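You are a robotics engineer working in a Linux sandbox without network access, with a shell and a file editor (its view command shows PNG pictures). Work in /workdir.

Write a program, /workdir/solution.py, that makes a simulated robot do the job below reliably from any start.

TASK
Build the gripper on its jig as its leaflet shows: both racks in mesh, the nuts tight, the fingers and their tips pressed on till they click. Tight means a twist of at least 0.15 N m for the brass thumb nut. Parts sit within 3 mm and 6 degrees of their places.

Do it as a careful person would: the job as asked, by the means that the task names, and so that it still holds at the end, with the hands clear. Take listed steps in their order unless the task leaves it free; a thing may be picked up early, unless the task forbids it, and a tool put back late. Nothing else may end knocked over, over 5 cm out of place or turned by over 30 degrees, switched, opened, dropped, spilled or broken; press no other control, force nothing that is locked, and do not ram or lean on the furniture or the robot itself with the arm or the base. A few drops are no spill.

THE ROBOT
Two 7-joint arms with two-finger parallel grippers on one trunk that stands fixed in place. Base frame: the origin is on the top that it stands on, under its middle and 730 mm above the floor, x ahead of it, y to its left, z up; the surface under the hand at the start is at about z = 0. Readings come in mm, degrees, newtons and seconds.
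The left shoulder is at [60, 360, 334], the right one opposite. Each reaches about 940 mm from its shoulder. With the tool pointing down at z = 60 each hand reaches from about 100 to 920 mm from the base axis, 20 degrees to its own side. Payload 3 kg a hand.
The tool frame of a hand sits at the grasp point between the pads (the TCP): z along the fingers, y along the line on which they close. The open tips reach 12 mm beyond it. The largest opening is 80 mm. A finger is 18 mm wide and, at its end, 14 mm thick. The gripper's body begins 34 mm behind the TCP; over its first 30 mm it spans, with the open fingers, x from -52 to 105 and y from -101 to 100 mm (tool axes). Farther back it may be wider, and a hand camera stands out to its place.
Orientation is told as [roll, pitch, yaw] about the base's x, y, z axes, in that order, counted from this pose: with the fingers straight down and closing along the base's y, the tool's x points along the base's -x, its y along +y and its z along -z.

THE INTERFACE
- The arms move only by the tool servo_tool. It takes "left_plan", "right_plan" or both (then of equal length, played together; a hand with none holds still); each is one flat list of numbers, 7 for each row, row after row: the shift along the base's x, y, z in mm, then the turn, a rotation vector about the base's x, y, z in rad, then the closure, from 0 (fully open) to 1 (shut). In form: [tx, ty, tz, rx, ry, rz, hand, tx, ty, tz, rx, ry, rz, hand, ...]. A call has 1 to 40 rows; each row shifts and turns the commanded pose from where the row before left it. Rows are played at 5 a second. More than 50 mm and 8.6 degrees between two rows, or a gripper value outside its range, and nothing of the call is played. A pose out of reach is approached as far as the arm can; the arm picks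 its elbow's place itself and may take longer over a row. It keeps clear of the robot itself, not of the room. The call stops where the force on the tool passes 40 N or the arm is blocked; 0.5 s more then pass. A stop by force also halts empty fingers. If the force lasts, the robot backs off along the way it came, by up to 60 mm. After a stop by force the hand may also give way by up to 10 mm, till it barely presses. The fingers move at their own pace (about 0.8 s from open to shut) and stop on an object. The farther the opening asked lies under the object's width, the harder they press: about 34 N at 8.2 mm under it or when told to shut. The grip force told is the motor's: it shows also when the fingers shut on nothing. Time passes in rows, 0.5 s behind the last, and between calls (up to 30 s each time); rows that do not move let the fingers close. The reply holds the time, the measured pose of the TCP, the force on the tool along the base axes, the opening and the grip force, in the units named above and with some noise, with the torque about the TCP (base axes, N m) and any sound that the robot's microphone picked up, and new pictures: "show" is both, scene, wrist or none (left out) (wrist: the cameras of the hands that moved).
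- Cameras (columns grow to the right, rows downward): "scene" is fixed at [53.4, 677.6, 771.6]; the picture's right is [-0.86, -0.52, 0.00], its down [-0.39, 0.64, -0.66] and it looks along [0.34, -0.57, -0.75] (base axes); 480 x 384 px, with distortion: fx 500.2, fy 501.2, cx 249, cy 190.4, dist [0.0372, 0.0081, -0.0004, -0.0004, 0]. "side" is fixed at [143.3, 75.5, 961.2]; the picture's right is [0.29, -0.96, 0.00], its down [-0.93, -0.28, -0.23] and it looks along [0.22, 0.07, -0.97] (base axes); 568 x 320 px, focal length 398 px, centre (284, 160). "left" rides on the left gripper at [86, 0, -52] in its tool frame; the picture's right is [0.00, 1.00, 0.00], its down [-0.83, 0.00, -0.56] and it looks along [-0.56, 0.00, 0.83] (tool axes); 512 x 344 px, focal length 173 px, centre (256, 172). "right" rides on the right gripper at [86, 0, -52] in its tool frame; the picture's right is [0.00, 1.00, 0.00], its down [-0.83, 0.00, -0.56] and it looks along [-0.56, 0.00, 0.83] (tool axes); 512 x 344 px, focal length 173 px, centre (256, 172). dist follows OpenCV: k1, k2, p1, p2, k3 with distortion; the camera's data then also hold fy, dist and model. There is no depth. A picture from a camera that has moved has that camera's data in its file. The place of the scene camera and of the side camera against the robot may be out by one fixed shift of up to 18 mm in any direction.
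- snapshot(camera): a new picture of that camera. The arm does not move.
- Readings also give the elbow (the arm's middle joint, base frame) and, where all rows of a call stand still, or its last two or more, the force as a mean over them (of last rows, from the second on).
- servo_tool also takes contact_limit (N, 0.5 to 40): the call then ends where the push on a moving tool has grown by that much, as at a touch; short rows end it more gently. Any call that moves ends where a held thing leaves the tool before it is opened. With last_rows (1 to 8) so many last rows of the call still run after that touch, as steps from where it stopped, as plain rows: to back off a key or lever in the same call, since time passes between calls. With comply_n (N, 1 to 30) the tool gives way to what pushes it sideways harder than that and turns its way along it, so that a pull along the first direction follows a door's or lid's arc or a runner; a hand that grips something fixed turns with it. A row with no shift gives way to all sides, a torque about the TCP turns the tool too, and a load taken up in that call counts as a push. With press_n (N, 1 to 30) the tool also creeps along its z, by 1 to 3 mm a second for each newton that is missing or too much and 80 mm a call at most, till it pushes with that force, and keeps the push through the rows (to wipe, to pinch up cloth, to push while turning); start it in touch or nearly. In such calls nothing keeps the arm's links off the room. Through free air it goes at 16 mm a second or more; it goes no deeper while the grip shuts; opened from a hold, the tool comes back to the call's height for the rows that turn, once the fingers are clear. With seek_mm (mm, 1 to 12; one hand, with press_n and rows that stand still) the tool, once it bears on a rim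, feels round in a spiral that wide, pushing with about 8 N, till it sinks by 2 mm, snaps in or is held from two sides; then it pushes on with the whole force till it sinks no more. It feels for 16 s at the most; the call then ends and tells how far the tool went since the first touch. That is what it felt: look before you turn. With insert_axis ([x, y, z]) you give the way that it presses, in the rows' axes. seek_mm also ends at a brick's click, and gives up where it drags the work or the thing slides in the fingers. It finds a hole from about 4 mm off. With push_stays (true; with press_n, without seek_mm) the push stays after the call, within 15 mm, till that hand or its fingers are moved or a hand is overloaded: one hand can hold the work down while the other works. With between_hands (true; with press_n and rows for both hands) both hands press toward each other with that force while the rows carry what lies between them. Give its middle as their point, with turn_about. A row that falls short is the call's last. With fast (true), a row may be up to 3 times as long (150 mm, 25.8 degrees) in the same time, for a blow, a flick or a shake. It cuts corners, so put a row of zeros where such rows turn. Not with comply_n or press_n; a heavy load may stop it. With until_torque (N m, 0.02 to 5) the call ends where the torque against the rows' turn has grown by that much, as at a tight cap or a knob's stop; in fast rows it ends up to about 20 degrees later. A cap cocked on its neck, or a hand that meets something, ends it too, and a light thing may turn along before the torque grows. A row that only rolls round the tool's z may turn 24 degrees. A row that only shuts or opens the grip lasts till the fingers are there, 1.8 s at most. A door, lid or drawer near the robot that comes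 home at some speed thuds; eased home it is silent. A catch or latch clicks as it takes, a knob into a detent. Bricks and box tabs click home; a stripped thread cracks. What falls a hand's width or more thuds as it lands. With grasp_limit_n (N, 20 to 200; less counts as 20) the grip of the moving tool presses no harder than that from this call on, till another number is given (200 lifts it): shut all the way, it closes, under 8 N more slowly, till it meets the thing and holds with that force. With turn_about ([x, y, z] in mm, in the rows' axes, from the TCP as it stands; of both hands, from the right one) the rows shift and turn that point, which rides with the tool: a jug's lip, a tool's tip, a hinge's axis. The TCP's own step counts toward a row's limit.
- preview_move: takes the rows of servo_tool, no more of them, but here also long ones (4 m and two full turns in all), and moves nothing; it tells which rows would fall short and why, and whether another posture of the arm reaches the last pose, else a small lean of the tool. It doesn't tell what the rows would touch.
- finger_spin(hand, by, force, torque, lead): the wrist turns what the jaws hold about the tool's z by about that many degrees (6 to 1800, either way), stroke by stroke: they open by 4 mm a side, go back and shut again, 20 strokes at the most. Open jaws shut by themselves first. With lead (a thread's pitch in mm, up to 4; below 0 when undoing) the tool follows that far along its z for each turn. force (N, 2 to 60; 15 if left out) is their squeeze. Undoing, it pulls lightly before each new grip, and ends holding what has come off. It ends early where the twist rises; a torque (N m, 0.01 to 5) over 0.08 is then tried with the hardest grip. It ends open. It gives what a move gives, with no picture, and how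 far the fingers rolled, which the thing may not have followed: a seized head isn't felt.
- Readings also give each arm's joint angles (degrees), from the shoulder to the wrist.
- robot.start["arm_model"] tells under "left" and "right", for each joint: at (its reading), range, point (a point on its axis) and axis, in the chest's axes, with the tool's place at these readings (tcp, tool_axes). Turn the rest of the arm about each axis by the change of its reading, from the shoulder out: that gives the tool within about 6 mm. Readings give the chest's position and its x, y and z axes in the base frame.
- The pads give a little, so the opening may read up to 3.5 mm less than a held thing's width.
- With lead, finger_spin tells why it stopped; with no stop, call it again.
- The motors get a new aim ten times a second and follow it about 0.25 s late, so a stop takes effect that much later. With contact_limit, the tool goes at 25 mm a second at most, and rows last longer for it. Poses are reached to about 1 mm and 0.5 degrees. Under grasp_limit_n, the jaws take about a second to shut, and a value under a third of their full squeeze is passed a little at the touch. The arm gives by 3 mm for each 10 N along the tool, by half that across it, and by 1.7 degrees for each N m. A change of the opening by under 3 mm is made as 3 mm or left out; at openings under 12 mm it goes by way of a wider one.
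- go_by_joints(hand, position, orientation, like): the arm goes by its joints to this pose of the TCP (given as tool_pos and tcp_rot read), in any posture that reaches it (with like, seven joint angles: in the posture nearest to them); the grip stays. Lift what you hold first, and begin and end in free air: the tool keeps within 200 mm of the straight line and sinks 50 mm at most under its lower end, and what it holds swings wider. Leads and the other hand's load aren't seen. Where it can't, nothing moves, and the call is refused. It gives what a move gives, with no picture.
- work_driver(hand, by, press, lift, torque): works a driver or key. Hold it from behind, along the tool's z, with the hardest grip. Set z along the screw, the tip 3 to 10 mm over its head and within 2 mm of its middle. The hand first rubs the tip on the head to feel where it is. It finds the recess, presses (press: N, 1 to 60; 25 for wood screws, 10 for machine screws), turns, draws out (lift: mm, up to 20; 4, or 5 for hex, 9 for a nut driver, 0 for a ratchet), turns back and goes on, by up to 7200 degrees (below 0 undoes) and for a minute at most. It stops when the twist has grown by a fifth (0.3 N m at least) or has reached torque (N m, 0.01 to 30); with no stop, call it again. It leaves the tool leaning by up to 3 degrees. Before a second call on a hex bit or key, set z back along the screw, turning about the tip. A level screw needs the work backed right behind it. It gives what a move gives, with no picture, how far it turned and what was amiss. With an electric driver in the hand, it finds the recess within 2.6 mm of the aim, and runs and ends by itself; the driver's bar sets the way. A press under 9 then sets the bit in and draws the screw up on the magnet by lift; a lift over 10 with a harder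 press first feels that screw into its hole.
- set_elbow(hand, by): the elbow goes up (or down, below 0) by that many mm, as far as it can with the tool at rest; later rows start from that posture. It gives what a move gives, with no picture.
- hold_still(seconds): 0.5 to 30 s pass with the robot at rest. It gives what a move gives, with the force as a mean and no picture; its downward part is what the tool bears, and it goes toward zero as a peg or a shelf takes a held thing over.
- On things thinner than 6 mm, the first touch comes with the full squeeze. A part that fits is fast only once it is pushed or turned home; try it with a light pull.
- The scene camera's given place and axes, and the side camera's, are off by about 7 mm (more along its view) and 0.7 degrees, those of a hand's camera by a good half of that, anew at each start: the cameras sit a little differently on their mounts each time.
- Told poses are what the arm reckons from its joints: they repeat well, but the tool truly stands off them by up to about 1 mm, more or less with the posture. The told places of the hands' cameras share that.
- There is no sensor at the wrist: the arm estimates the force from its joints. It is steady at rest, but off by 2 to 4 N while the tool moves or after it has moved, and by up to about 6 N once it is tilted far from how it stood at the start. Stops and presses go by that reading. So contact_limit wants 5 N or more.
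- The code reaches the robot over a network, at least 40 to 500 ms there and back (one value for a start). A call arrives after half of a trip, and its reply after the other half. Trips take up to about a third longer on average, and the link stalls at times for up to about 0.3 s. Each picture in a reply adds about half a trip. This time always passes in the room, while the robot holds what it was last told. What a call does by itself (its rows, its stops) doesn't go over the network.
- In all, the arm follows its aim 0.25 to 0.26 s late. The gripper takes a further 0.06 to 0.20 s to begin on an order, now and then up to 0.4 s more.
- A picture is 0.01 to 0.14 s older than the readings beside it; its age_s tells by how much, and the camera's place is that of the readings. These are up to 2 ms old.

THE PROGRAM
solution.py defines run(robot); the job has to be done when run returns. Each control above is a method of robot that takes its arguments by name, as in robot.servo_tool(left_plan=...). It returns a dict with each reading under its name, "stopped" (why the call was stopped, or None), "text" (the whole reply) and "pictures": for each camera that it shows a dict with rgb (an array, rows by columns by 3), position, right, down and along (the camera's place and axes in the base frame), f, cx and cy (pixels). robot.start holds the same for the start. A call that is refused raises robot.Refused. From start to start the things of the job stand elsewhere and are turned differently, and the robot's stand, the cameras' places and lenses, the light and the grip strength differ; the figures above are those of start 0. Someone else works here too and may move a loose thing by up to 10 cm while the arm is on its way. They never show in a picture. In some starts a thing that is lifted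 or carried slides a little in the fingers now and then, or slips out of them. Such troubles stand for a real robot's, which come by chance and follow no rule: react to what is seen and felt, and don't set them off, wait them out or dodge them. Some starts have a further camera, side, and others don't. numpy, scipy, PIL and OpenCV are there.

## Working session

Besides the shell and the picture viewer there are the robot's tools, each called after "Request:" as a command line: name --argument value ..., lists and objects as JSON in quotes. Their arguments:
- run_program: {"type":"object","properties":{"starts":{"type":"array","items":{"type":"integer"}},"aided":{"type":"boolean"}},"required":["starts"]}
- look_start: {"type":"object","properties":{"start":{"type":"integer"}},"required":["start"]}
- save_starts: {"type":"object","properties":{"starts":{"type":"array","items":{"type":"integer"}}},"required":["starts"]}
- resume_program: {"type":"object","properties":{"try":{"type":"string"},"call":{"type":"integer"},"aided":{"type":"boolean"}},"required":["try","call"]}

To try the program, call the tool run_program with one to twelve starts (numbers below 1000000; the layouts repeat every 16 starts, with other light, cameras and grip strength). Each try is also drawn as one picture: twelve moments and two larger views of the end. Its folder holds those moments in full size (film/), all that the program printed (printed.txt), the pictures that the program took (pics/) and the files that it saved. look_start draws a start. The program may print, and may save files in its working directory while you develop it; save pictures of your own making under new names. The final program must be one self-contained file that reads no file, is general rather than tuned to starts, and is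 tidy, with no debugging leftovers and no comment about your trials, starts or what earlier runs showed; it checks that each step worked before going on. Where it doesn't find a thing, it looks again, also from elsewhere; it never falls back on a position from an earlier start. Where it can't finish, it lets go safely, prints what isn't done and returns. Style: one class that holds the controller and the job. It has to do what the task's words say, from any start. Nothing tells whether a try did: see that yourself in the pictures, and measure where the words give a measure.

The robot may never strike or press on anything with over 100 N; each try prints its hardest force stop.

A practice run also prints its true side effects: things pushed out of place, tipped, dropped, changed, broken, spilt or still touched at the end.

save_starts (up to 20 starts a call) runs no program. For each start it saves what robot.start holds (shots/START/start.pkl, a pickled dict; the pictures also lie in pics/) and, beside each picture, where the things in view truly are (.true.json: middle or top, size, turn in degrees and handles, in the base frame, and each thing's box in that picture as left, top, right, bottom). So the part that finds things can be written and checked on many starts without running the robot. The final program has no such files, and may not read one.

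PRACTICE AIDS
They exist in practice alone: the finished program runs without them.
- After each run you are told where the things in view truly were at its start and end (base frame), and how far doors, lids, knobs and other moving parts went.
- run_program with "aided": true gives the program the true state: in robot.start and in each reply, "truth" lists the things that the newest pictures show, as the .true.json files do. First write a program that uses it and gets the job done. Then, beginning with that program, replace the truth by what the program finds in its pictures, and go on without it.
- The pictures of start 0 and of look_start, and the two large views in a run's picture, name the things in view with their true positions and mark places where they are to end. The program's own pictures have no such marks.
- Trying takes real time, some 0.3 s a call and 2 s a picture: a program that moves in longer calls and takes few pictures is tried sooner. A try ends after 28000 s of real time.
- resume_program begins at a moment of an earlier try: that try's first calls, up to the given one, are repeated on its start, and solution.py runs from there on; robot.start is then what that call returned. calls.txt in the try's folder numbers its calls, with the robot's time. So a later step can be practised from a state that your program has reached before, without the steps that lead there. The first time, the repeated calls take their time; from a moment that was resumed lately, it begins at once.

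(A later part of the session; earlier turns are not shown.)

View /workdir/v/a.png

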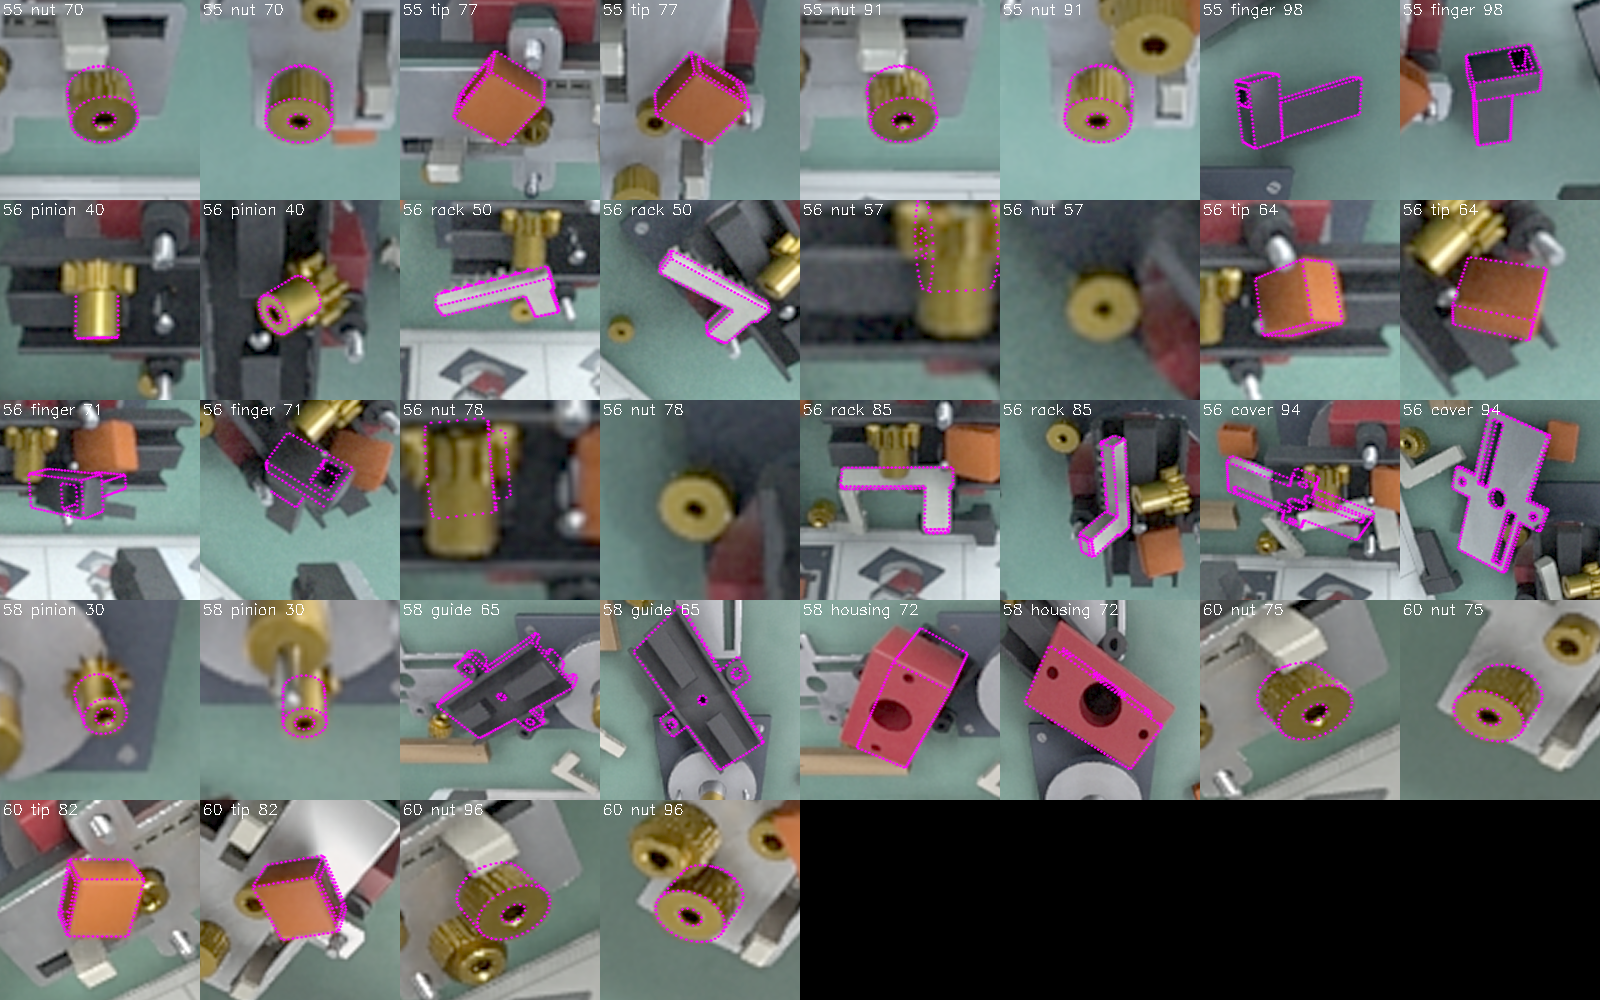

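```bash
cd /workdir/dev; wc -l *.py | tail -40; cat f_job.py
```

```text
     8 s7.py
     7 sv.py
    17 sv2.py
     5 t1.py
    49 t10.py
    30 t2.py
    16 t3.py
    15 t4.py
    23 t5.py
    27 t6.py
    15 t7.py
    14 t8.py
    19 t9.py
     5 u1.py
    15 u2.py
     8 u3.py
    10 u4.py
     8 u5.py
     9 u6.py
    25 w1.py
    22 w10.py
    17 w2.py
    13 w3.py
    19 w4.py
    21 w5.py
     8 w6.py
    18 w7.py
    13 w8.py
    16 w9.py
    35 x_collect.py
    85 x_debug.py
    19 x_drop.py
    37 x_heap.py
    21 x_probe.py
    18 x_resume.py
    15 x_survey.py
    25 y1.py
     6 y2.py
    20 y3.py
  3068 total

    # ------------------------------------------------------------ planning

    def efforts(self, grips, places, chosen, relief, setting=None, gap=RELEASE, floor=0):
        """What it costs to hold a part at the places by the chosen grips, as an array [hand, place, grip].
        `setting` is the part's kind, if it is to be set down on the bench there."""
        exact = (places[:, None] @ grips.tools[chosen]).reshape(-1, 4, 4)
        tools = eased(setting, places, grips.tools[chosen]).reshape(-1, 4, 4) if setting else exact
        openings = np.tile(np.round(grips.widths[chosen] + gap), len(places))
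        costs = np.tile(grips.costs[chosen], len(places)) / 2 + (lean_of(tools) / 60) ** 2 + (lean_of(exact) - lean_of(tools)) / 12
        for opening in np.unique(openings):
            costs[openings == opening] += crowding(relief, tools[openings == opening], int(opening), floor)
        result = np.full((2, len(places), len(chosen)), np.inf)
        for row, (hand, side) in zip(result, SIDES.items()):
            across = -side * tools[:, 1, 3]
            own = np.where(across < 480, costs + 3 * ramp(across, 300, 480), np.inf)
            own[own < np.inf] += awkwardness(self.arms[hand], relief, tools[own < np.inf], 50)
            row[:, chosen] = own.reshape(len(places), -1)
        return result

    def takes(self, part, relief, chosen=None):
        """What it costs to take the part where it lies, as an array [hand, twin, grip]."""
        kind, floor = part.kind, part.pose[2, 3] * (part.pose[2, 2] > 0.99)
        chosen = np.ones_like(kind.grips.final) if chosen is None else chosen
        change = np.array([0.7 * (hand != self.hand) for hand in SIDES])[:, None, None]
        return self.efforts(kind.grips, part.pose @ kind.twins, chosen, relief, gap=GAP, floor=floor) + change + part.demerits

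    def places(self):
        """Where each part is to end, by its step's name."""
        places = {'jig': self.built['jig'].pose}
        for name, _, seat, offset in self.steps:
            places[name] = places[seat] @ offset
        return places

    def finished(self, heights, count=None):
        """The map with the first `count` steps' parts drawn in at their places."""
        for name, kind, _, _ in self.steps[:count]:
            draw(heights, kind.body, self.places()[name], 1)
        return heights

    def free_places(self, part, rests):
        """Poses in which the part could be set down in the rests, at roomy spots of the mat that lie well apart."""
        room = CELL * cv2.distanceTransform(np.uint8(self.mat & (make_relief(self.heights(part)).bare == 0)), cv2.DIST_L2, 3)
        spots = MAP_CORNER + CELL * (np.moveaxis(np.indices(MAP_SIZE), 0, -1) + 0.5)
        away = np.linalg.norm(spots - self.built['jig'].pose[:2, 3] + [80, 0], axis=2)
        cramped = ramp(np.linalg.norm(np.abs(spots) - np.abs(self.arms['left'].points[0, :2]), axis=2), 260, 160)
        merit = np.where(room > part.body.radius + 10, np.minimum(room, 90) - away / 8 - 50 * cramped, -np.inf)
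        found = []
        while len(found) < 7 and merit.max() > -np.inf:
            found.append(spots[np.unravel_index(merit.argmax(), MAP_SIZE)])
            merit[np.linalg.norm(spots - found[-1], axis=2) < 80] = -np.inf
        return np.array([shift(*spot, 0) @ turn(EZ, a) @ shift(*-apply(rest, part.body.middle)[:2], 0) @ rest
                         for spot in found for a in range(0, 360, 30) for rest in rests]).reshape(-1, 4, 4)

    def plans(self, part, goal):
        """Ways to take the part, best first: straight to its goal, or else to a spot where a better grip is possible."""
        kind, grips, relief = part.kind, part.kind.grips, make_relief(self.heights(part))
        fitting = self.efforts(grips, goal @ kind.twins, grips.final, relief)
        onward = fitting.min(1, keepdims=True)
        for hand, twin, grip in cheapest(self.takes(part, relief, np.isfinite(onward).any((0, 1))) + onward, 5):
            twins = kind.twins[[i for i, in cheapest(fitting[hand, :, grip], 3)]]
            yield make_plan(hand, kind.twins[twin], grips, grip, twins=twins)
        taking, (_, holds, sets) = self.takes(part, relief), usable_grips(kind)
        for _ in range(3):
            yield from self.detours(part, taking, onward, relief)
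            fit_for = (holds & np.isfinite(onward).any((0, 1))).any(1)
            onward = np.where(sets[fit_for].any(0), 0, np.inf)[None, None]

    def detours(self, part, taking, onward, relief):
        """Plans that set the part down elsewhere, judged also by the grips that could follow there."""
        kind, grips = part.kind, part.kind.grips
        rests, holds, sets = usable_grips(kind)
        wanted, first = np.isfinite(onward).any((0, 1)), taking.min(1, keepdims=True)
        shared = sets & np.isfinite(first).any((0, 1)) & (holds & wanted).any(1, keepdims=True)
        places = self.free_places(part, rests[shared.any(1)][:3])
        if not len(places):
            return
        chosen = np.isin(np.arange(len(wanted)), cheapest(np.where(shared.any(0), first.min((0, 1)), np.inf), 24))
        setting = first + self.efforts(grips, places, chosen, relief, kind)
        total, twins = np.full_like(setting, np.inf), kind.twins[::kind.folds // 6 or 1]
        for count, (i,) in enumerate(cheapest(setting.min((0, 2)), 120)):
            then = (self.efforts(grips, places[i] @ twins, wanted, relief, gap=GAP) + onward).min((1, 2))
            total[:, i] = setting[:, i] + np.minimum(then, then[::-1] + 0.7)[:, None]
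            if count > 22 and np.isfinite(total).any((0, 2)).sum() > 8:
                break
        for hand, grip in cheapest(total.min(1), 4):
            yield make_plan(hand, kind.twins[taking[hand, :, grip].argmin()], grips, grip,
                            spots=[places[i] for i, in cheapest(total[hand, :, grip], 6)])

    def rough_plans(self, part):
        """Plans that only get a part out of a corner: they grip it at any angle, and it turns between the pads."""
        grips = rough_grips(part.kind, part.pose)
        costs = self.efforts(grips, part.pose[None], grips.widths < 80 - GAP, make_relief(self.heights(part)), gap=GAP)
        for hand, _, grip in cheapest(costs + np.random.default_rng(part.doubts).random(costs.shape), 6):
            yield make_plan(hand, np.eye(4), grips, grip, rough=True)

    def places_for_held(self):
        """Places where the hand could set down what it holds, best first, and last of all where that came from."""
        part, relief = self.held.part, make_relief(self.heights())
        grip = SimpleNamespace(tools=inverse(self.held.pose)[None], widths=np.array([self.held.width]), costs=np.zeros(1))
        places = self.free_places(part, usable_grips(part.kind)[0])
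        if len(places):
            costs = self.efforts(grip, places, np.ones(1, bool), relief, part.kind)[list(SIDES).index(self.hand), :, 0]
            yield from (places[i] for i, in cheapest(costs, 8))
        yield self.held.source

    # ------------------------------------------------------------ taking and setting down

    def approach(self, tool, height, opening=None):
        """Goes to `height` over the tool pose by way of a second viewpoint. Returns both pictures, or None."""
        wide, low = make_relief(self.with_margin(self.heights())).wide, raised(tool, height)
        for x, y in ((-50, 20), (0, 50), (0, -50), (0, 0)):
            aside = shift(*(tool[:2, :2] @ (x, y)), 35) @ low
            aside = raised(aside, max(0, 14 - clearance(wide, aside[None], self.riders(opening))[0]))
            if aside[2, 3] < low[2, 3] + (120 if x or y else 300) and self.travel(aside, [low, tool], opening):
                views = [self.look()]
                self.check_loose(views[0], tool[:3, 3])
                return views + [self.look()] if self.travel(low) else None
        return None

    def check_loose(self, view, point):
        """Notes the loose parts near the point that are no longer where they were. An empty hand stops for that."""
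        for part in self.loose:
            if part.pose is not None and np.linalg.norm(part.pose[:2, 3] - point[:2]) < 200:
                hiders = self.things(part) + [(TRUNK, np.eye(4))]
                shown = len(visible_edges(part.body, part.pose, view, hiders + [(part.body, part.pose)])[0])
                pull = stiffness([2, 2, 1, 1, 1, 4])
                if shown > 0.35 * len(part.body.points) and fit_pose(part.body.alone, part.pose, [view], pull, (4, 3, 2), hiders)[1] < 0.3:
                    self.lose(part, part.pose[:3, 3])
                    if not self.held:
                        raise Trouble('a %s is not where it was' % part.kind.name)

    def refit(self, part, views):
        """Fits a loose part's pose anew. Raises Trouble if it isn't there."""
        part.pose, agreed = fit_lying(part.kind, part.pose, views, (6, 4, 3, 2, 1.5, 1.5), self.things(part))
        if agreed < max(0.45 - 0.06 * part.doubts, 0.3):
            self.lose(part, part.pose[:3, 3])
            raise Trouble('a %s is not where it was' % part.kind.name)

    def study(self, part):
        """Looks closely at what the survey can't tell: how a pinion's teeth stand, which way a tip's socket faces."""
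        if part.studied or part.kind.name not in ('pinion', 'tip'):
            return
        middle, relief = apply(part.pose, part.body.middle), make_relief(self.heights())
        hands = [hand for hand in (self.hand, *SIDES) if self.vantages(hand, relief, middle, 0, 0, 130)]
        self.use(hands[0] if hands else self.hand)
        views = list(self.look_at(middle, [(0, 0, 130)])) or list(self.look_at(middle, [(0, 20, 170), (180, 20, 170)]))
        if not views:
            raise Trouble("the %s can't be seen from near" % part.kind.name)
        if part.kind.name == 'pinion':
            self.refit(part, views)
            part.pose = part.pose @ turn(EZ, tooth_turn(views, part.pose))
        else:
            self.find_socket(part, middle, views)
        part.studied = True

    def find_socket(self, part, middle, views):
        """Turns a tip's pose so that its socket is on the side that looks hollow."""
        about, hiders = shift(*part.body.middle), self.things(part)
        guesses = [part.pose @ about @ turn(EX, a) @ inverse(about) for a in (0, 90, 180, 270)]
        floor = apply(part.pose, part.body.hull)[:, 2].min()
        guesses = [raised(p, floor - apply(p, part.body.hull)[:, 2].min()) for p in guesses]
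        fits = sorted((fit_lying(part.kind, p, views, (5, 3, 2, 1.5), hiders) for p in guesses), key=lambda fit: -fit[1])
        if fits[0][1] < max(0.45 - 0.06 * part.doubts, 0.3):
            self.lose(part, middle)
            raise Trouble('a tip is not where it was')
        merits = []
        for p, agreed in fits:
            wishes = [(np.degrees(np.arctan2(-p[1, 2], -p[0, 2])), 48 if p[2, 2] > -0.5 else 5, 120)] * int(p[2, 2] < 0.5)
            seen = [hollowness(view, fit_lying(part.kind, p, [view], (3, 2, 1.5), hiders)[0], hiders)
                    for view in self.look_at(middle, wishes)]
            merits.append(next((one for one in seen if one is not None), 0.003) + 0.003 * agreed)
            if merits[-1] > 0.015:
                break
        part.pose = fits[int(np.argmax(merits))][0]

    def take(self, part, plan):
        """Grips the part and lifts it. False if the arm can't get there. A like grip counts as worse from now on."""
        grips, grip, width = part.kind.grips, plan.grip, plan.width
        part.demerits[plan.hand] += 0.6 * ramp(np.sum(grips.tools[:, :3, :3] * grip[:3, :3], axis=(1, 2)), 2.85, 3)
        self.use(list(SIDES)[plan.hand])
        views = self.approach(part.pose @ plan.twin @ grip, 30, width + GAP)
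        if not views:
            return False
        self.refit(part, views)
        tool = part.pose @ plan.twin @ grip
        if np.linalg.norm(difference(raised(tool, 30), self.tool()) * [1, 1, 1, 40, 40, 40]) > 16:
            raise Trouble('the %s lies otherwise than thought' % part.kind.name)
        self.move(raised(tool, 30))
        self.settle(raised(tool, 30))
        if self.lower(24, 4, 8) or self.lower(self.tool()[2, 3] - tool[2, 3]):
            self.move(raised(self.aim, 1.5))
            if self.tool()[2, 3] > tool[2, 3] + 4:
                raise Trouble('the fingers met something over the %s' % part.kind.name)
        slip = difference(np.eye(4), inverse(self.tool()) @ tool) * [1, 0, 1, 0, 1, 0]
        self.set_opening(0)
        if not (4 if plan.rough else width - 4.5) < self.opening() < width + 2.5:
            self.set_opening(width + GAP)
            raise Trouble("the %s wasn't gripped well" % part.kind.name)
        self.held = SimpleNamespace(part=part, pose=nudged(np.eye(4), slip) @ inverse(grip), width=width,
                                    opening=self.opening(), source=part.pose @ plan.twin, down=-tool[2, :3])
        part.pose = None
        self.move(raised(self.aim, 15), 5)
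        return True

    def refit_held(self, view):
        """Fits the held part's pose in the hand anew. Raises Trouble if it has slid too far, or can't be made out."""
        held, to_tool = self.held, inverse(view.tool)
        riding = SimpleNamespace(**{**vars(view), 'camera': to_tool @ view.camera,
                                    'hiders': [(b, to_tool @ p) for b, p in view.hiders[:-1]]})
        group = [(held.part.body, held.pose)]
        ray = unit((apply(held.pose, held.part.body.middle) - riding.camera[:3, 3]) * [1, 0, 1])
        pull = stiffness([0.6, 0.3, 0.1, 0.15, 0.15, 0.4], np.array([np.cross(EY, ray), EY, ray]).T)
        downs = unit(np.array([held.down, -view.tool[2, :3]]) * [1, 0, 1])
        slides = [shift(*far * down) for down in downs[downs @ ray < 0.9] for far in range(4, 22)]
        slide = max(slides, key=lambda p: agreement([edge_equations(group, p, riding, 1.5)]), default=np.eye(4))
        (change, agreed), (slide, better) = (fit_pose(group, p, [riding], pull, (3, 2, 1.5, 1.5), sway=0.02)
                                             for p in (np.eye(4), slide))
        slid = better > max(agreed + 0.08, 0.35)
        held.pose = (slide if slid else change) @ held.pose
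        firm = better > 0.6 and apply(held.pose, held.part.body.hull)[:, 2].min() < (3 if held.part.kind.press else 8)
        if not firm if slid else agreed < 0.3:
            raise Trouble('the %s has slid in the fingers' % held.part.kind.name)

    def release(self):
        """Lets go of the held part where it is, and lifts the hand off it."""
        held, self.held = self.held, None
        held.part.pose = self.tool() @ held.pose
        self.set_opening(held.width + RELEASE)
        self.move(raised(self.aim, 30), 10)

    def set_down(self, spots=()):
        """Sets the held part down on the bench, at one of the spots if the arm gets there."""
        part, grip, source = self.held.part, inverse(self.held.pose), self.held.source
        for place in chain(spots, self.places_for_held()):
            tool = eased(part.kind, place[None], grip[None])[0, 0]
            if self.travel(raised(tool, 22), [tool, raised(tool, 70)]):
                if self.lower(16, 2.5) or self.lower(10, 1.2, 5):
                    self.move(raised(self.aim, 0.5))
                self.release()
                foot = part.body.hull[apply(part.pose, part.body.hull)[:, 2].argmin()]
                part.pose = shift(*(apply(part.pose, foot) - apply(place, foot))[:2], 0) @ place
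                part.studied &= source[2, :3] @ place[2, :3] > 0.99
                return
        raise Trouble('no place to set the %s down' % part.kind.name)

    def move_aside(self, part):
        """Takes a part to a spot where it is out of the way, and within reach to the end. Tells whether it did."""
        self.study(part)
        taking, relief = self.takes(part, make_relief(self.heights(part))), make_relief(self.finished(self.heights(part)))
        for plan in chain(self.detours(part, taking, np.zeros_like(part.demerits), relief), self.rough_plans(part)):
            if self.take(part, plan):
                self.set_down(plan.spots)
                if plan.rough:
                    self.lose(part, part.pose[:3, 3])
                return True
        return False

    def hemmed_in(self):
        """The loose parts that no hand could take once the assembly has grown to where they are wanted."""
        for part in self.loose:
            count = max(i for i, step in enumerate(self.steps) if step[1] is part.kind)
            if part.pose is not None and np.linalg.norm(part.pose[:2, 3] - self.built['jig'].pose[:2, 3]) < 200:
                if self.takes(part, make_relief(self.finished(self.heights(part), count))).min() == np.inf:
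                    yield part

    # ------------------------------------------------------------ fitting

    def refit_assembly(self, views, seat=None, newest=None):
        """Fits all that is built and can't slide as one, and then the seat of the next part and the jaws by themselves."""
        jaws = [part for names in JAWS for part in self.jaw(names)]
        group, pull = self.assembly(newest, *jaws), stiffness([1.5, 1.5, 1.5, 0.3, 0.3, 0.5])
        hiders = [(part.body, part.pose) for part in [newest, *jaws] if part]
        self.move_assembly(fit_pose(group, self.jig_as_seen[self.hand], views, pull, (3, 2, 1.5, 1.5), hiders)[0])
        if seat and all(seat is not other for other in (self.built['jig'], *jaws)):
            seat.pose, _ = fit_seated(seat, seat.pose, views, self.things(seat))
        for names in JAWS * bool(jaws):
            jaw, places = self.jaw(names), self.places()
            group = [(part.body, inverse(places[names[0]]) @ places[name]) for part, name in zip(jaw, names)]
            p, _ = fit_jaw(group, places[names[0]], jaw[0].pose, views, self.things(*jaw))
            for part, (_, offset) in zip(jaw, group):
                part.pose = p @ offset

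    def jaw(self, names):
        """A rack and what sits on it, once the cover holds the racks in."""
        return [self.built[name] for name in names if name in self.built and 'cover' in self.built]

    def tool_over(self, place, height):
        return place @ shift(0, 0, height) @ inverse(self.held.pose)

    def height_over(self, place):
        return (inverse(place) @ self.tool() @ self.held.pose)[2, 3]

    def sink(self, place, height, step):
        """Lowers the held part along its seat's axis to that height. Tells whether it touched before."""
        goal = shift(*place[:3, 2] * min(height - self.height_over(place), -0.1)) @ self.aim
        return bool(self.play(line(self.aim, goal, step), contact_limit=6))

    def push(self, place, force, **options):
        self.play([], 10, press_n=force, insert_axis=(-place[:3, 2]).tolist(), **options)

    def line_up(self, seat, offset, views):
        """Brings the held part just over its place, going by the pictures. Returns that place."""
        entry = self.held.part.kind.entry
        self.refit_held(views[-1])
        self.refit_assembly(views, seat)
        self.move(self.tool_over(seat.pose @ offset, entry + 20), 10)
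        if self.sink(seat.pose @ offset, entry + 5, 3):
            raise Trouble('the %s met something over its place' % self.held.part.kind.name)
        self.play([], 2)
        views = [views[0], self.look()]
        self.refit_held(views[-1])
        self.refit_assembly(views, seat)
        self.settle(self.tool_over(seat.pose @ offset, entry + 5))
        return seat.pose @ offset

    def insert(self, place):
        """Lets the held part down into its place, feeling for the way in where it catches. Tells whether it is in."""
        kind, self.clicked = self.held.part.kind, False
        deep = 8.2 if kind.name == 'nut' else kind.entry - 5 if kind.press else 1.8
        if not any(self.sink(place, height, step) for height, step in ((kind.entry - 3, 1.2), (3, 2.5), (-3.5, 1.2))):
            return self.clicked
        for force, width in ((8, 3), (12, 4))[:1 if kind.press else 2]:
            if self.height_over(place) > deep:
                self.push(place, force, seek_mm=width)
        if not -4.5 < self.height_over(place) <= deep:
            return False
        for force in (kind.press, 30) * bool(kind.press):
            if not self.clicked:
                self.push(place, force)
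        return self.clicked or not kind.press

    def roll_to(self, angle, **options):
        """Turns the hand about its own axis till its last joint stands at that angle from its middle."""
        arm = self.arms[self.hand]
        now = self.reading[self.hand + '_joint angles'][6] - np.degrees(arm.low[6] + arm.high[6]) / 2
        by = angle - now * np.sign(arm.axes[6] @ arm.tool[:3, 2])
        count = int(abs(by) / 23) + 1
        return self.play([self.aim @ turn(EZ, by * (i + 1) / count) for i in range(count)], 1, **options)

    def start_thread(self, place):
        """Gives the held nut its first turn. One that has sunk down the stud without meeting a thread is upside down."""
        if self.height_over(place) < 2:
            over = shift(*2 * NUT.middle) @ turn(EX, 180)
            self.held.pose, self.held.source = self.held.pose @ over, self.held.source @ over
            raise Trouble('the nut is upside down')
        self.roll_to(STROKE / 2)

    def tighten(self, nut, place):
        """Runs the nut down its stud, and on till the pads have slipped on it for some strokes. Tells whether it is tight."""
        point, hard = np.r_[nut.pose[:2, 3], place[2, 3] + 21.7], 0
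        for stroke in range(20):
            self.set_opening(27)
            self.roll_to(-STROKE / 2)
            upright = pose(point, Rotation.align_vectors([-place[:3, 2]], [self.aim[:3, 2]])[0].as_matrix() @ self.aim[:3, :3])
            if self.play(line(self.aim, upright, 4), contact_limit=8):
                raise Trouble('the fingers met something over the nut')
            self.settle(upright)
            self.set_opening(0)
            if self.opening() < 15:
                break
            hard = hard + 1 if self.roll_to(STROKE / 2, until_torque=TIGHT) else 0
            if hard:
                self.roll_to(STROKE / 2)
            if hard >= 4 and stroke >= 10:
                break
        self.set_opening(27)
        self.roll_to(0)
        self.move(raised(self.aim, 30), 10)
        return hard > 0

    def fit(self, name, seat, offset, twins):
        """Fits the held part on its seat and lets go. False if the arm can't get there or the part won't go in."""
        part = self.held.part
        for twin in [*twins, *twins][:3]:
            views = self.approach(self.tool_over(seat.pose @ offset @ twin, 0), part.kind.entry + 20)
            if views and self.insert(self.line_up(seat, offset @ twin, views)):
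                if part.kind.name == 'nut':
                    self.start_thread(seat.pose @ offset)
                self.release()
                tight = part.kind.name != 'nut' or self.tighten(part, seat.pose @ offset)
                self.built[name] = self.loose.pop([other is part for other in self.loose].index(True))
                if not self.sits(part, seat, offset):
                    self.loose.append(self.built.pop(name))
                    raise Trouble("the %s doesn't sit in its place" % name)
                self.remarks += ['the %s may not be tight' % name] * (not tight)
                return True
            if views:
                self.back_out(part.kind.entry + 10)
        return False

    def sits(self, part, seat, offset):
        """Looks whether a part that was just let go sits on its seat, if need be also from elsewhere."""
        views, heights = [], np.arange(0, part.kind.entry + 3, 3)
        around = self.look_at(apply(seat.pose @ offset, part.body.middle), [(bearing, 40, 150) for bearing in (180, 270, 90)])
        for view in chain([self.look()], around):
            views.append(view)
            self.refit_assembly(views, seat, part)
            goal = seat.pose @ offset
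            part.pose, agreed = fit_seated(part, goal, views, self.things(part), heights if len(views) > 1 else (0,))
            error = difference(np.eye(4), inverse(goal) @ part.pose)
            if agreed > 0.45 and np.linalg.norm(error[int(part.kind.play[0] > 1):3]) < 2.5:
                return True
        if agreed < 0.35:
            self.lose(part, goal[:3, 3])
        return agreed >= 0.35 and abs(error[2]) < 2

    def centre_jaws(self):
        """Measures where the racks have slid to, and draws one back by its tip. Done when both are in place."""
        middle = apply(self.built['jig'].pose, (0, 0, 100))
        self.refit_assembly(list(self.look_at(middle, [(180, 15, 170), (180, 45, 150)])) or [self.look()])
        places = self.places()
        slid, rack, tip = max((((inverse(places[rack]) @ self.built[rack].pose)[0, 3], rack, tip) for rack, _, tip in JAWS),
                              key=lambda one: abs(one[0]))
        if abs(slid) < 1.5:
            return True
        for a in (0, 180):
            tool = pose(apply(self.built[tip].pose, (0, 0, 16)), (places[tip] @ turn(EZ, a) @ DOWN)[:3, :3])
            if self.travel(raised(tool, 30), [tool], 36):
                self.settle(raised(tool, 30))
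                if not self.lower(30, 3):
                    self.set_opening(22)
                    self.play(line(self.aim, shift(*-slid * places[rack][:3, 0]) @ self.aim, 1.5), 2, contact_limit=15)
                self.set_opening(36)
                self.back_out()
                return False
        self.use(next(hand for hand in SIDES if hand != self.hand))
        return False

    # ------------------------------------------------------------ the job

    def persist(self, work, tries):
        """Does the work till it tells that it is done. After a trouble the hand backs out and is emptied."""
        for _ in range(tries):
            try:
                self.free_arm()
                if self.held:
                    self.set_down()
                if self.lost_at is not None:
                    self.find_again()
                if work():
                    return True
            except (Trouble, self.robot.Refused) as trouble:
                print('Trying again: %s.' % trouble)
                self.back_out()
        return False

    def back_out(self, height=30):
        self.aim = self.tool()
        with suppress(Trouble):
            self.play(line(self.aim, raised(self.aim, height), 10), 2)

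    def make_room(self):
        """Moves aside a part that the assembly would hem in. Done when there is none that can be moved."""
        return not any(self.move_aside(part) for part in self.hemmed_in())

    def work_on(self, name, kind, seat, offset):
        """Brings a part of the kind a move nearer to its place. Done when it sits there."""
        if name in self.built:
            return True
        if all(part.pose is None for part in self.loose if part.kind is kind):
            self.find_again()
        placed = [part for part in self.loose if part.pose is not None]
        parts = sorted((part for part in placed if part.kind is kind), key=lambda part: part.demerits.max() > 2.5)
        for part in parts:
            self.study(part)
            for plan in self.plans(part, self.built[seat].pose @ offset):
                if self.take(part, plan):
                    if self.fit(name, self.built[seat], offset, plan.twins):
                        return True
                    self.set_down(plan.spots)
                    return False
        for part, other in product(parts, placed):
            if 0 < np.linalg.norm(other.pose[:2, 3] - part.pose[:2, 3]) < 150:
                with_it, without = (self.takes(part, make_relief(self.heights(*gone))) for gone in ([part], [part, other]))
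                if np.isfinite(without).sum() > np.isfinite(with_it).sum() and self.move_aside(other):
                    return False
        if any(self.move_aside(part) for part in parts):
            return False
        for part in parts:
            self.lose(part, part.pose[:3, 3])
        raise Trouble('no way to take a %s' % kind.name if parts else 'no %s was found' % kind.name)

    def build(self):
        try:
            self.survey()
            self.persist(self.make_room, 6)
            if all(self.persist(lambda: self.work_on(*step), 15) for step in self.steps):
                if not self.persist(self.centre_jaws, 8):
                    self.remarks.append('the racks may have slid from their places')
        except (Trouble, self.robot.Refused) as trouble:
            print('Giving up: %s.' % trouble)
        self.persist(lambda: self.park() or True, 2)
        self.remarks += ["the %s isn't fitted" % name for name, *_ in self.steps if name not in self.built]
        print('Not done: %s.' % '; '.join(self.remarks) if self.remarks else 'The gripper is built.')


def run(robot):
    GripperBuilder(robot).build()
```

```bash
cd /workdir/dev; cat e_motion.py
```

```text
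# ---------------------------------------------------------------- the controller and the job

PARKED = {'left': shift(330, 640, 380) @ turn(EZ, 30) @ DOWN, 'right': shift(350, -520, 380) @ turn(EZ, -30) @ DOWN}
SURVEY = [(430, 520, 0, 25), (430, 320, 0, 25), (430, 120, 0, 25), (430, -80, 0, 25),
          (200, -110, 0, 34), (220, 100, 0, 34), (250, 300, 0, 34), (220, 500, 20, 34)]
UNSEEN = body([box(0, 900, -800, 900, 0, 70), box(545, 900, -800, 900, 0, 140), box(600, 900, -800, 900, 0, 265)], 2000)
JAWS = [[side + name for name in (' rack', ' finger', ' tip')] for side in ('first', 'second')]
GAP, RELEASE = 9, 7
TIGHT, STROKE = 0.15, 274


class Trouble(Exception):
    """A step didn't work."""


class GripperBuilder:
    """Builds the gripper on its jig, part by part."""

    def __init__(self, robot):
        self.robot, self.reading = robot, robot.start
        chest = np.array(robot.start['chest position'], float)
        self.arms = {hand: make_arm(robot.start['arm_model'][hand], chest) for hand in SIDES}
        self.lens = inverse(self.tool('left')) @ told_place(robot.start['pictures']['left'])
        self.hand, self.aim, self.closure = 'left', self.tool('left'), 0.0
        self.mounts, self.jig_as_seen, self.remarks, self.trail = {}, {}, [], []
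        self.steps = make_steps()
        self.loose = [SimpleNamespace(kind=kind, body=kind.body, pose=None, studied=False, doubts=0,
                                      demerits=np.zeros((2, 1, len(kind.grips.tools)))) for _, kind, _, _ in self.steps]
        self.built, self.held, self.lost_at, self.clicked, self.searches = {}, None, None, False, 0
        self.ground, self.mat = np.zeros(MAP_SIZE, np.float32), np.zeros(MAP_SIZE, bool)
        draw(self.ground, UNSEEN, np.eye(4), 4)

    # ------------------------------------------------------------ readings and plain moves

    def tool(self, hand=None):
        hand = hand or self.hand
        turned = Rotation.from_euler('xyz', self.reading[hand + '_tcp_rot'], degrees=True).as_matrix()
        return pose(self.reading[hand + '_tool_pos'], turned) @ DOWN

    def opening(self):
        return self.reading[self.hand + '_gripper_width']

    def play(self, path, rest=0, **options):
        """Plays the poses as rows, then `rest` still ones. Returns why the arm stopped early, or None."""
        path = list(path) + [path[-1] if len(path) else self.aim] * rest
        for i in range(0, len(path), 40):
            rows = plan_rows(self.aim, path[i:i + 40], self.closure)
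            self.reading = self.robot.servo_tool(**{self.hand + '_plan': rows}, **options)
            self.aim = self.tool() if self.reading['stopped'] or 'press_n' in options else path[i:i + 40][-1]
            self.clicked |= 'snap' in self.reading['text'] or 'click' in self.reading['text']
            if self.held and self.opening() < self.held.opening - 4:
                part, self.held = self.held.part, None
                self.lose(part, self.aim[:3, 3])
                raise Trouble('the %s slipped out of the fingers' % part.kind.name)
            if self.reading['stopped']:
                return self.reading['stopped']
        return None

    def lose(self, part, point):
        """Notes that a part has to be looked for, and round which point of the bench."""
        part.pose, part.doubts, self.lost_at = None, part.doubts + 1, point * [1, 1, 0]

    def move(self, goal, step=20):
        if self.play(line(self.aim, goal, step, step / 5), 2):
            raise Trouble('the arm was stopped on its way')

    def settle(self, goal):
        """Brings the tool's reading onto the goal by aiming past it."""
        for _ in range(4):
            error = difference(self.tool(), goal)
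            if np.linalg.norm(error[:2]) < 0.25 and np.degrees(np.linalg.norm(error[3:])) < 0.3:
                return
            self.move(nudged(self.aim, error), 10)

    def lower(self, depth, step=1.5, limit=6):
        """Goes straight down. Tells whether something was touched."""
        return depth > 0 and bool(self.play(line(self.aim, raised(self.aim, -depth), step), contact_limit=limit))

    def set_opening(self, width):
        self.closure = float(np.clip(1 - width / 80, 0, 1))
        self.play([], 2)

    def in_reach(self, path):
        path = path[::-1][::len(path) // 40 + 1][::-1]
        try:
            reply = self.robot.preview_move(**{self.hand + '_plan': plan_rows(self.aim, path, self.closure)})
        except self.robot.Refused:
            return False
        return 'fall short' not in reply['text']

    def things(self, *without):
        """All that stands on the bench, as (body, pose)."""
        return [(t.body, t.pose) for t in [*self.built.values(), *self.loose]
                if t.pose is not None and all(t is not other for other in without)]

    def heights(self, *without):
        heights = self.ground.copy()
        for b, p in self.things(*without):
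            draw(heights, b, p, 1)
        return heights

    def with_margin(self, heights):
        """An empty hand keeps over the height of the parts everywhere, since someone may have moved one."""
        return heights if self.held else np.maximum(heights, 55)

    def riders(self, opening=None):
        """Points on what the hand holds and on the hand, while it goes over to that opening; in tool axes."""
        points = hand_points(*np.unique(np.linspace(self.opening(), opening or self.opening(), 3).round()))
        if not self.held:
            return points
        b = self.held.part.body
        return np.r_[points, apply(self.held.pose, np.r_[b.points, b.hull])]

    def routes(self, goal, points):
        """Ways to the goal, as their corners: up, across at a height that clears the bench, and down."""
        arm, start = self.arms[self.hand], self.aim
        relief = make_relief(self.with_margin(self.heights()))
        now, (end,) = np.radians(self.reading[self.hand + '_joint angles']), postures(arm, goal[None])[0]
        count = int(max(np.abs(end - now).max() / 0.1, np.linalg.norm(goal[:3, 3] - start[:3, 3]) / 12)) + 2
        shares = np.linspace(0, 1, count)[:, None]
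        seeds = now + shares * (end - now)
        arc = forward(arm, seeds)[2]
        first, last = difference(arc[0], start), difference(arc[-1], goal)
        arc = np.array([nudged(p, (1 - s) * first + s * last) for p, s in zip(arc, shares)])
        chord = start[:3, 3] + shares * (goal[:3, 3] - start[:3, 3])
        for bow, bulge in ((0, 0), (1, 0), (1, 70), (0, 150)):
            swing = arc.copy()
            swing[:, :2, 3] = chord[:, :2] + bow * (arc[:, :2, 3] - chord[:, :2])
            swing[:, 0, 3] += bulge * 4 * shares[:, 0] * (1 - shares[:, 0])
            swing[:, 2, 3] = chord[:, 2]
            joints, reached = solve(arm, swing, seeds, 12)
            room = np.minimum(clearance(relief.wide, swing, points) - (24 if self.held else 14),
                              wrist_clearance(relief.wrist, arm, joints) - 10)
            swing[:, 2, 3] = upper_hull(chord[:, 2] - np.minimum(room, 0))
            joints, reached = solve(arm, swing, joints, 12)
            if reached[1:].all() and swing[:, 2, 3].max() < 480 and joints[:, 3].max() < max(np.radians(170), now[3] + 0.02):
                yield [swing[0], *swing[::-1][:-1:3][::-1], goal]

    def travel(self, goal, onward=(), opening=None):
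        """Goes to the goal clear of all on the bench, if it and the poses onward are in reach. Tells whether it went.
        The fingers go to the opening once they are clear."""
        for corners in self.routes(goal, self.riders(opening)):
            if self.in_reach([*corners, *onward]):
                if opening and abs(opening - self.opening()) > 2 and corners[0][2, 3] > self.aim[2, 3] + 1:
                    self.move(corners[0])
                self.closure = 1 - opening / 80 if opening else self.closure
                self.trail = self.trail[-12:] + corners[:-1]
                steps = [(20, 6)] + [(40, 8)] * (len(corners) - 2) + [(15, 4)]
                if self.play([p for a, b, step in zip([self.aim] + corners, corners, steps) for p in line(a, b, *step)], 2):
                    raise Trouble('the arm was stopped on its way')
                return True
        return False

    def use(self, hand):
        """Parks the hand at work if it is another, and makes sure that the new one's camera is known."""
        if hand != self.hand:
            self.park()
            self.hand, self.aim, self.closure, self.trail = hand, self.tool(hand), 0.0, []
        if hand not in self.mounts and self.built:
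            self.calibrate()

    def free_arm(self):
        """Goes back the way it came for as long as the arm has no way to its parking place."""
        while self.trail and not any(map(self.in_reach, self.routes(PARKED[self.hand], self.riders()))):
            self.move(self.trail.pop())

    def park(self):
        self.free_arm()
        if not self.travel(PARKED[self.hand], opening=None if self.held else 80):
            raise Trouble('no way to park the %s arm' % self.hand)

    # ------------------------------------------------------------ looking

    def look(self):
        picture = self.robot.snapshot(camera=self.hand)['pictures'][self.hand]
        view = make_view(picture, self.mounts.get(self.hand, np.eye(4)), self.tool(), self.opening())
        if self.held:
            view.hiders.append((self.held.part.body, view.tool @ self.held.pose))
        return view

    def vantages(self, hand, relief, point, bearing, slant, distance):
        """Tool poses, best first, from which the camera sees the point at about that bearing, slant and distance."""
        tools, costs = [], []
        for yaw, lean, farther, off in product(range(0, 360, 20), (-20, 0, 20, 40), (0, 45, 100), (0, -25, 25)):
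            ray = apply(turn(EZ, bearing + off) @ turn(EY, slant), -EZ)
            turned = turn(EZ, bearing + yaw) @ turn(EY, lean) @ DOWN
            right, down, along = ray @ (turned @ self.lens)[:3, :3]
            if abs(right) < 0.8 * along and -0.7 * along < down < (0.4 - abs(right)) * along:
                tools.append(pose(point - (distance + farther) * ray - apply(turned, self.lens[:3, 3]), turned[:3, :3]))
                costs.append(farther / 60 + abs(off) / 50 + abs(lean) / 60 + abs(right) + 0.5 * max(-down - 0.2, 0))
        tools = np.array(tools)
        roomy = SimpleNamespace(bare=relief.tight, tight=relief.wide, wide=relief.wide)
        costs = np.array(costs) + crowding(roomy, raised(tools, -15), 80, 15)
        tools, costs = tools[costs < np.inf], costs[costs < np.inf]
        costs += 3 * awkwardness(self.arms[hand], relief, tools, 0)
        return [tools[i] for i in np.argsort(costs)[:4] if costs[i] < np.inf]

    def look_at(self, point, wishes):
        """Pictures of the point from each (bearing, slant, distance) that the arm can get to, one by one."""
        relief = make_relief(self.heights())
        for wish in wishes:
            if any(self.travel(tool, [raised(tool, 50)], 80) for tool in self.vantages(self.hand, relief, point, *wish)):
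                yield self.look()

    def assembly(self, *without):
        return [(t.body, inverse(self.built['jig'].pose) @ t.pose) for t in self.built.values()
                if all(t is not other for other in without)]

    def move_assembly(self, jig):
        change = jig @ np.linalg.inv(self.built['jig'].pose)
        for thing in self.built.values():
            thing.pose = change @ thing.pose

    def calibrate(self):
        """Finds how the camera truly sits on the hand, from pictures of the jig taken all round it."""
        jig = self.built['jig'].pose
        wishes = [(180, 10, 210), (250, 40, 170), (310, 25, 150), (180, 45, 150), (110, 40, 170), (50, 25, 150)]
        views = list(self.look_at(apply(jig, (0, 0, 40)), wishes))
        fits = [fit_mount(self.assembly(), jig, views, shift(0, 0, z)) for z in (0, -10, 10) if len(views) > 2]
        jig, mount, agreed = max(fits, key=lambda fit: fit[2], default=(None, None, 0))
        if agreed < 0.4:
            raise Trouble("the %s hand's pictures don't show the jig as expected" % self.hand)
        self.mounts[self.hand], self.jig_as_seen[self.hand] = mount, jig
        self.move_assembly(jig)

    def sweep(self, offset, height):
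        """Pictures of the whole bench from above."""
        views = []
        for x, y, yaw, lean in SURVEY:
            turned = turn(EZ, yaw) @ turn(EY, lean) @ DOWN
            eye = np.array([x + offset[0], y + offset[1], height])
            if self.travel(pose(eye - apply(turned, self.lens[:3, 3]), turned[:3, :3]), opening=4):
                views.append(self.look())
        return views

    def survey(self):
        """Finds the jig, the leaflet's stand and the parts, and maps the bench."""
        self.hand, self.aim = 'right', self.tool('right')
        self.use('left')
        views = []
        for offset, height in (((0, 0), 280), ((-30, 70), 330)):
            views += self.sweep(offset, height)
            if not self.built:
                self.find_jig(views)
            if self.built:
                self.use('left')
                for view in views:
                    view.camera = view.told @ self.mounts['left']
                volume = self.bench_volume(views)
                self.find_parts(volume, views)
                if all(part.pose is not None for part in self.loose):
                    break
        if not self.built:
            raise Trouble("the jig wasn't found")
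        self.map_bench(volume, views)

    def find_jig(self, views):
        places = search(make_volume(views, (150, -300), (600, 600)), make_template(JIG, np.eye(4)), 'any', 180, 3)
        fits = [(score, *fit_pose(JIG.alone, p, views, stiffness([8, 8, 1, 0.3, 0.3, 5]), sway=2)) for score, p in places]
        score, p, _ = max(fits, key=lambda fit: fit[0] + fit[2], default=(0, None, 0))
        if score > 0.7:
            self.built['jig'] = SimpleNamespace(body=JIG, pose=p)

    def bench_volume(self, views):
        x, y = self.built['jig'].pose[:2, 3]
        return make_volume(views, (0, max(y - 450, -780)), (x + 230, min(y + 370, 940)))

    def find_parts(self, volume, views, fallen=False):
        """Gives a place to the loose parts that have none, where the pictures show one of their kind."""
        found, jig = [], self.built['jig'].pose[:3, 3]
        for kind in {part.kind.name: part.kind for part in self.loose if part.pose is None}.values():
            rests = list(kind.rests if fallen else kind.rests[:1])
            for score, p in likely_poses(volume, kind, rests + [raised(rests[0], BLOCK_HEIGHT)] * (kind.name == 'cover'), 5):
                p, agreed = fit_lying(kind, p, views, (2.5, 2, 1.5), sway=1)
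                if agreed > 0.4 and score + agreed > 1.05 and p[1, 3] > jig[1] - 345:
                    found.append((score + agreed, kind, p))
        for _, kind, p in sorted(found, key=lambda one: -one[0]):
            part = next((part for part in self.loose if part.kind is kind and part.pose is None), None)
            points = apply(p, kind.body.points)
            if part and all(np.mean(depth_outside(b, apply(inverse(q), points)) < 3) < 0.3 for b, q in self.things()):
                part.pose, part.studied = p, False

    def map_bench(self, volume, views):
        """Replaces the cautious first map by what was seen. The neighbour's side is left well alone."""
        stand = find_leaflet(volume, views)
        if stand is None:
            raise Trouble("the leaflet's stand wasn't found")
        self.ground[:] = 0
        draw(self.ground, LEAFLET, stand, 1.5)
        beside = shift(*self.built['jig'].pose[:2, 3], 0)
        draw(self.ground, NEIGHBOUR, beside)
        first = np.round((volume.corner - MAP_CORNER) / CELL).astype(int)
        piece = tuple(slice(i, i + n) for i, n in zip(first, volume.spots.shape))
        known = make_relief(self.heights()).bare[piece]
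        self.ground[piece] = np.maximum(self.ground[piece], strange_heights(volume, known))
        self.mat[piece] = ((volume.filled[0] < 0.5) | (widened(known, 8) > 0)) & (volume.spots[..., 1] > beside[1, 3] - 280)

    def find_again(self):
        """Looks for the parts without a place: round where one was lost, else all over the bench, and then from near."""
        point, self.lost_at = self.lost_at, None
        missing = [part for part in self.loose if part.pose is None]
        if point is not None:
            views = list(self.look_at(point, [(180, 5, 260), (270, 30, 250), (90, 30, 250), (180, 35, 230)]))
            self.find_parts(self.bench_volume(views), views, fallen=True)
        if any(part.pose is None for part in missing):
            self.use('left')
            self.searches += 1
            views = self.sweep(apply(turn(EZ, 130 * self.searches), (0, 40, 0)), 260 + 35 * (self.searches % 3))
            self.find_parts(self.bench_volume(views), views, fallen=True)
        for part in missing:
            if part.pose is not None:
                self.tell_rest(part)

    def tell_rest(self, part):
        """Tells from near on which side a part has come to lie."""
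        middle, kind, hiders = apply(part.pose, part.body.middle), part.kind, self.things(part)
        views = list(self.look_at(middle, [(180, 45, 140), (270, 45, 140), (90, 45, 140), (0, 10, 140)]))
        if len(views) > 1:
            volume, starts = make_volume(views, middle[:2] - 90, middle[:2] + 90), [part.pose]
            starts += [p for _, p in likely_poses(volume, kind, kind.rests, 3)
                       if np.linalg.norm(apply(p, part.body.middle)[:2] - middle[:2]) < 20]
            fits = [fit_lying(kind, p, views, (5, 3, 2, 1.5), hiders) for p in starts]
            glint = 0.14 * (kind.name == 'nut')    # the edges of a nut's collar are lost in its shine
            part.pose, _ = max(fits, key=lambda fit: fit[1] + glint * (fit[0][2, 2] < -0.9))
```

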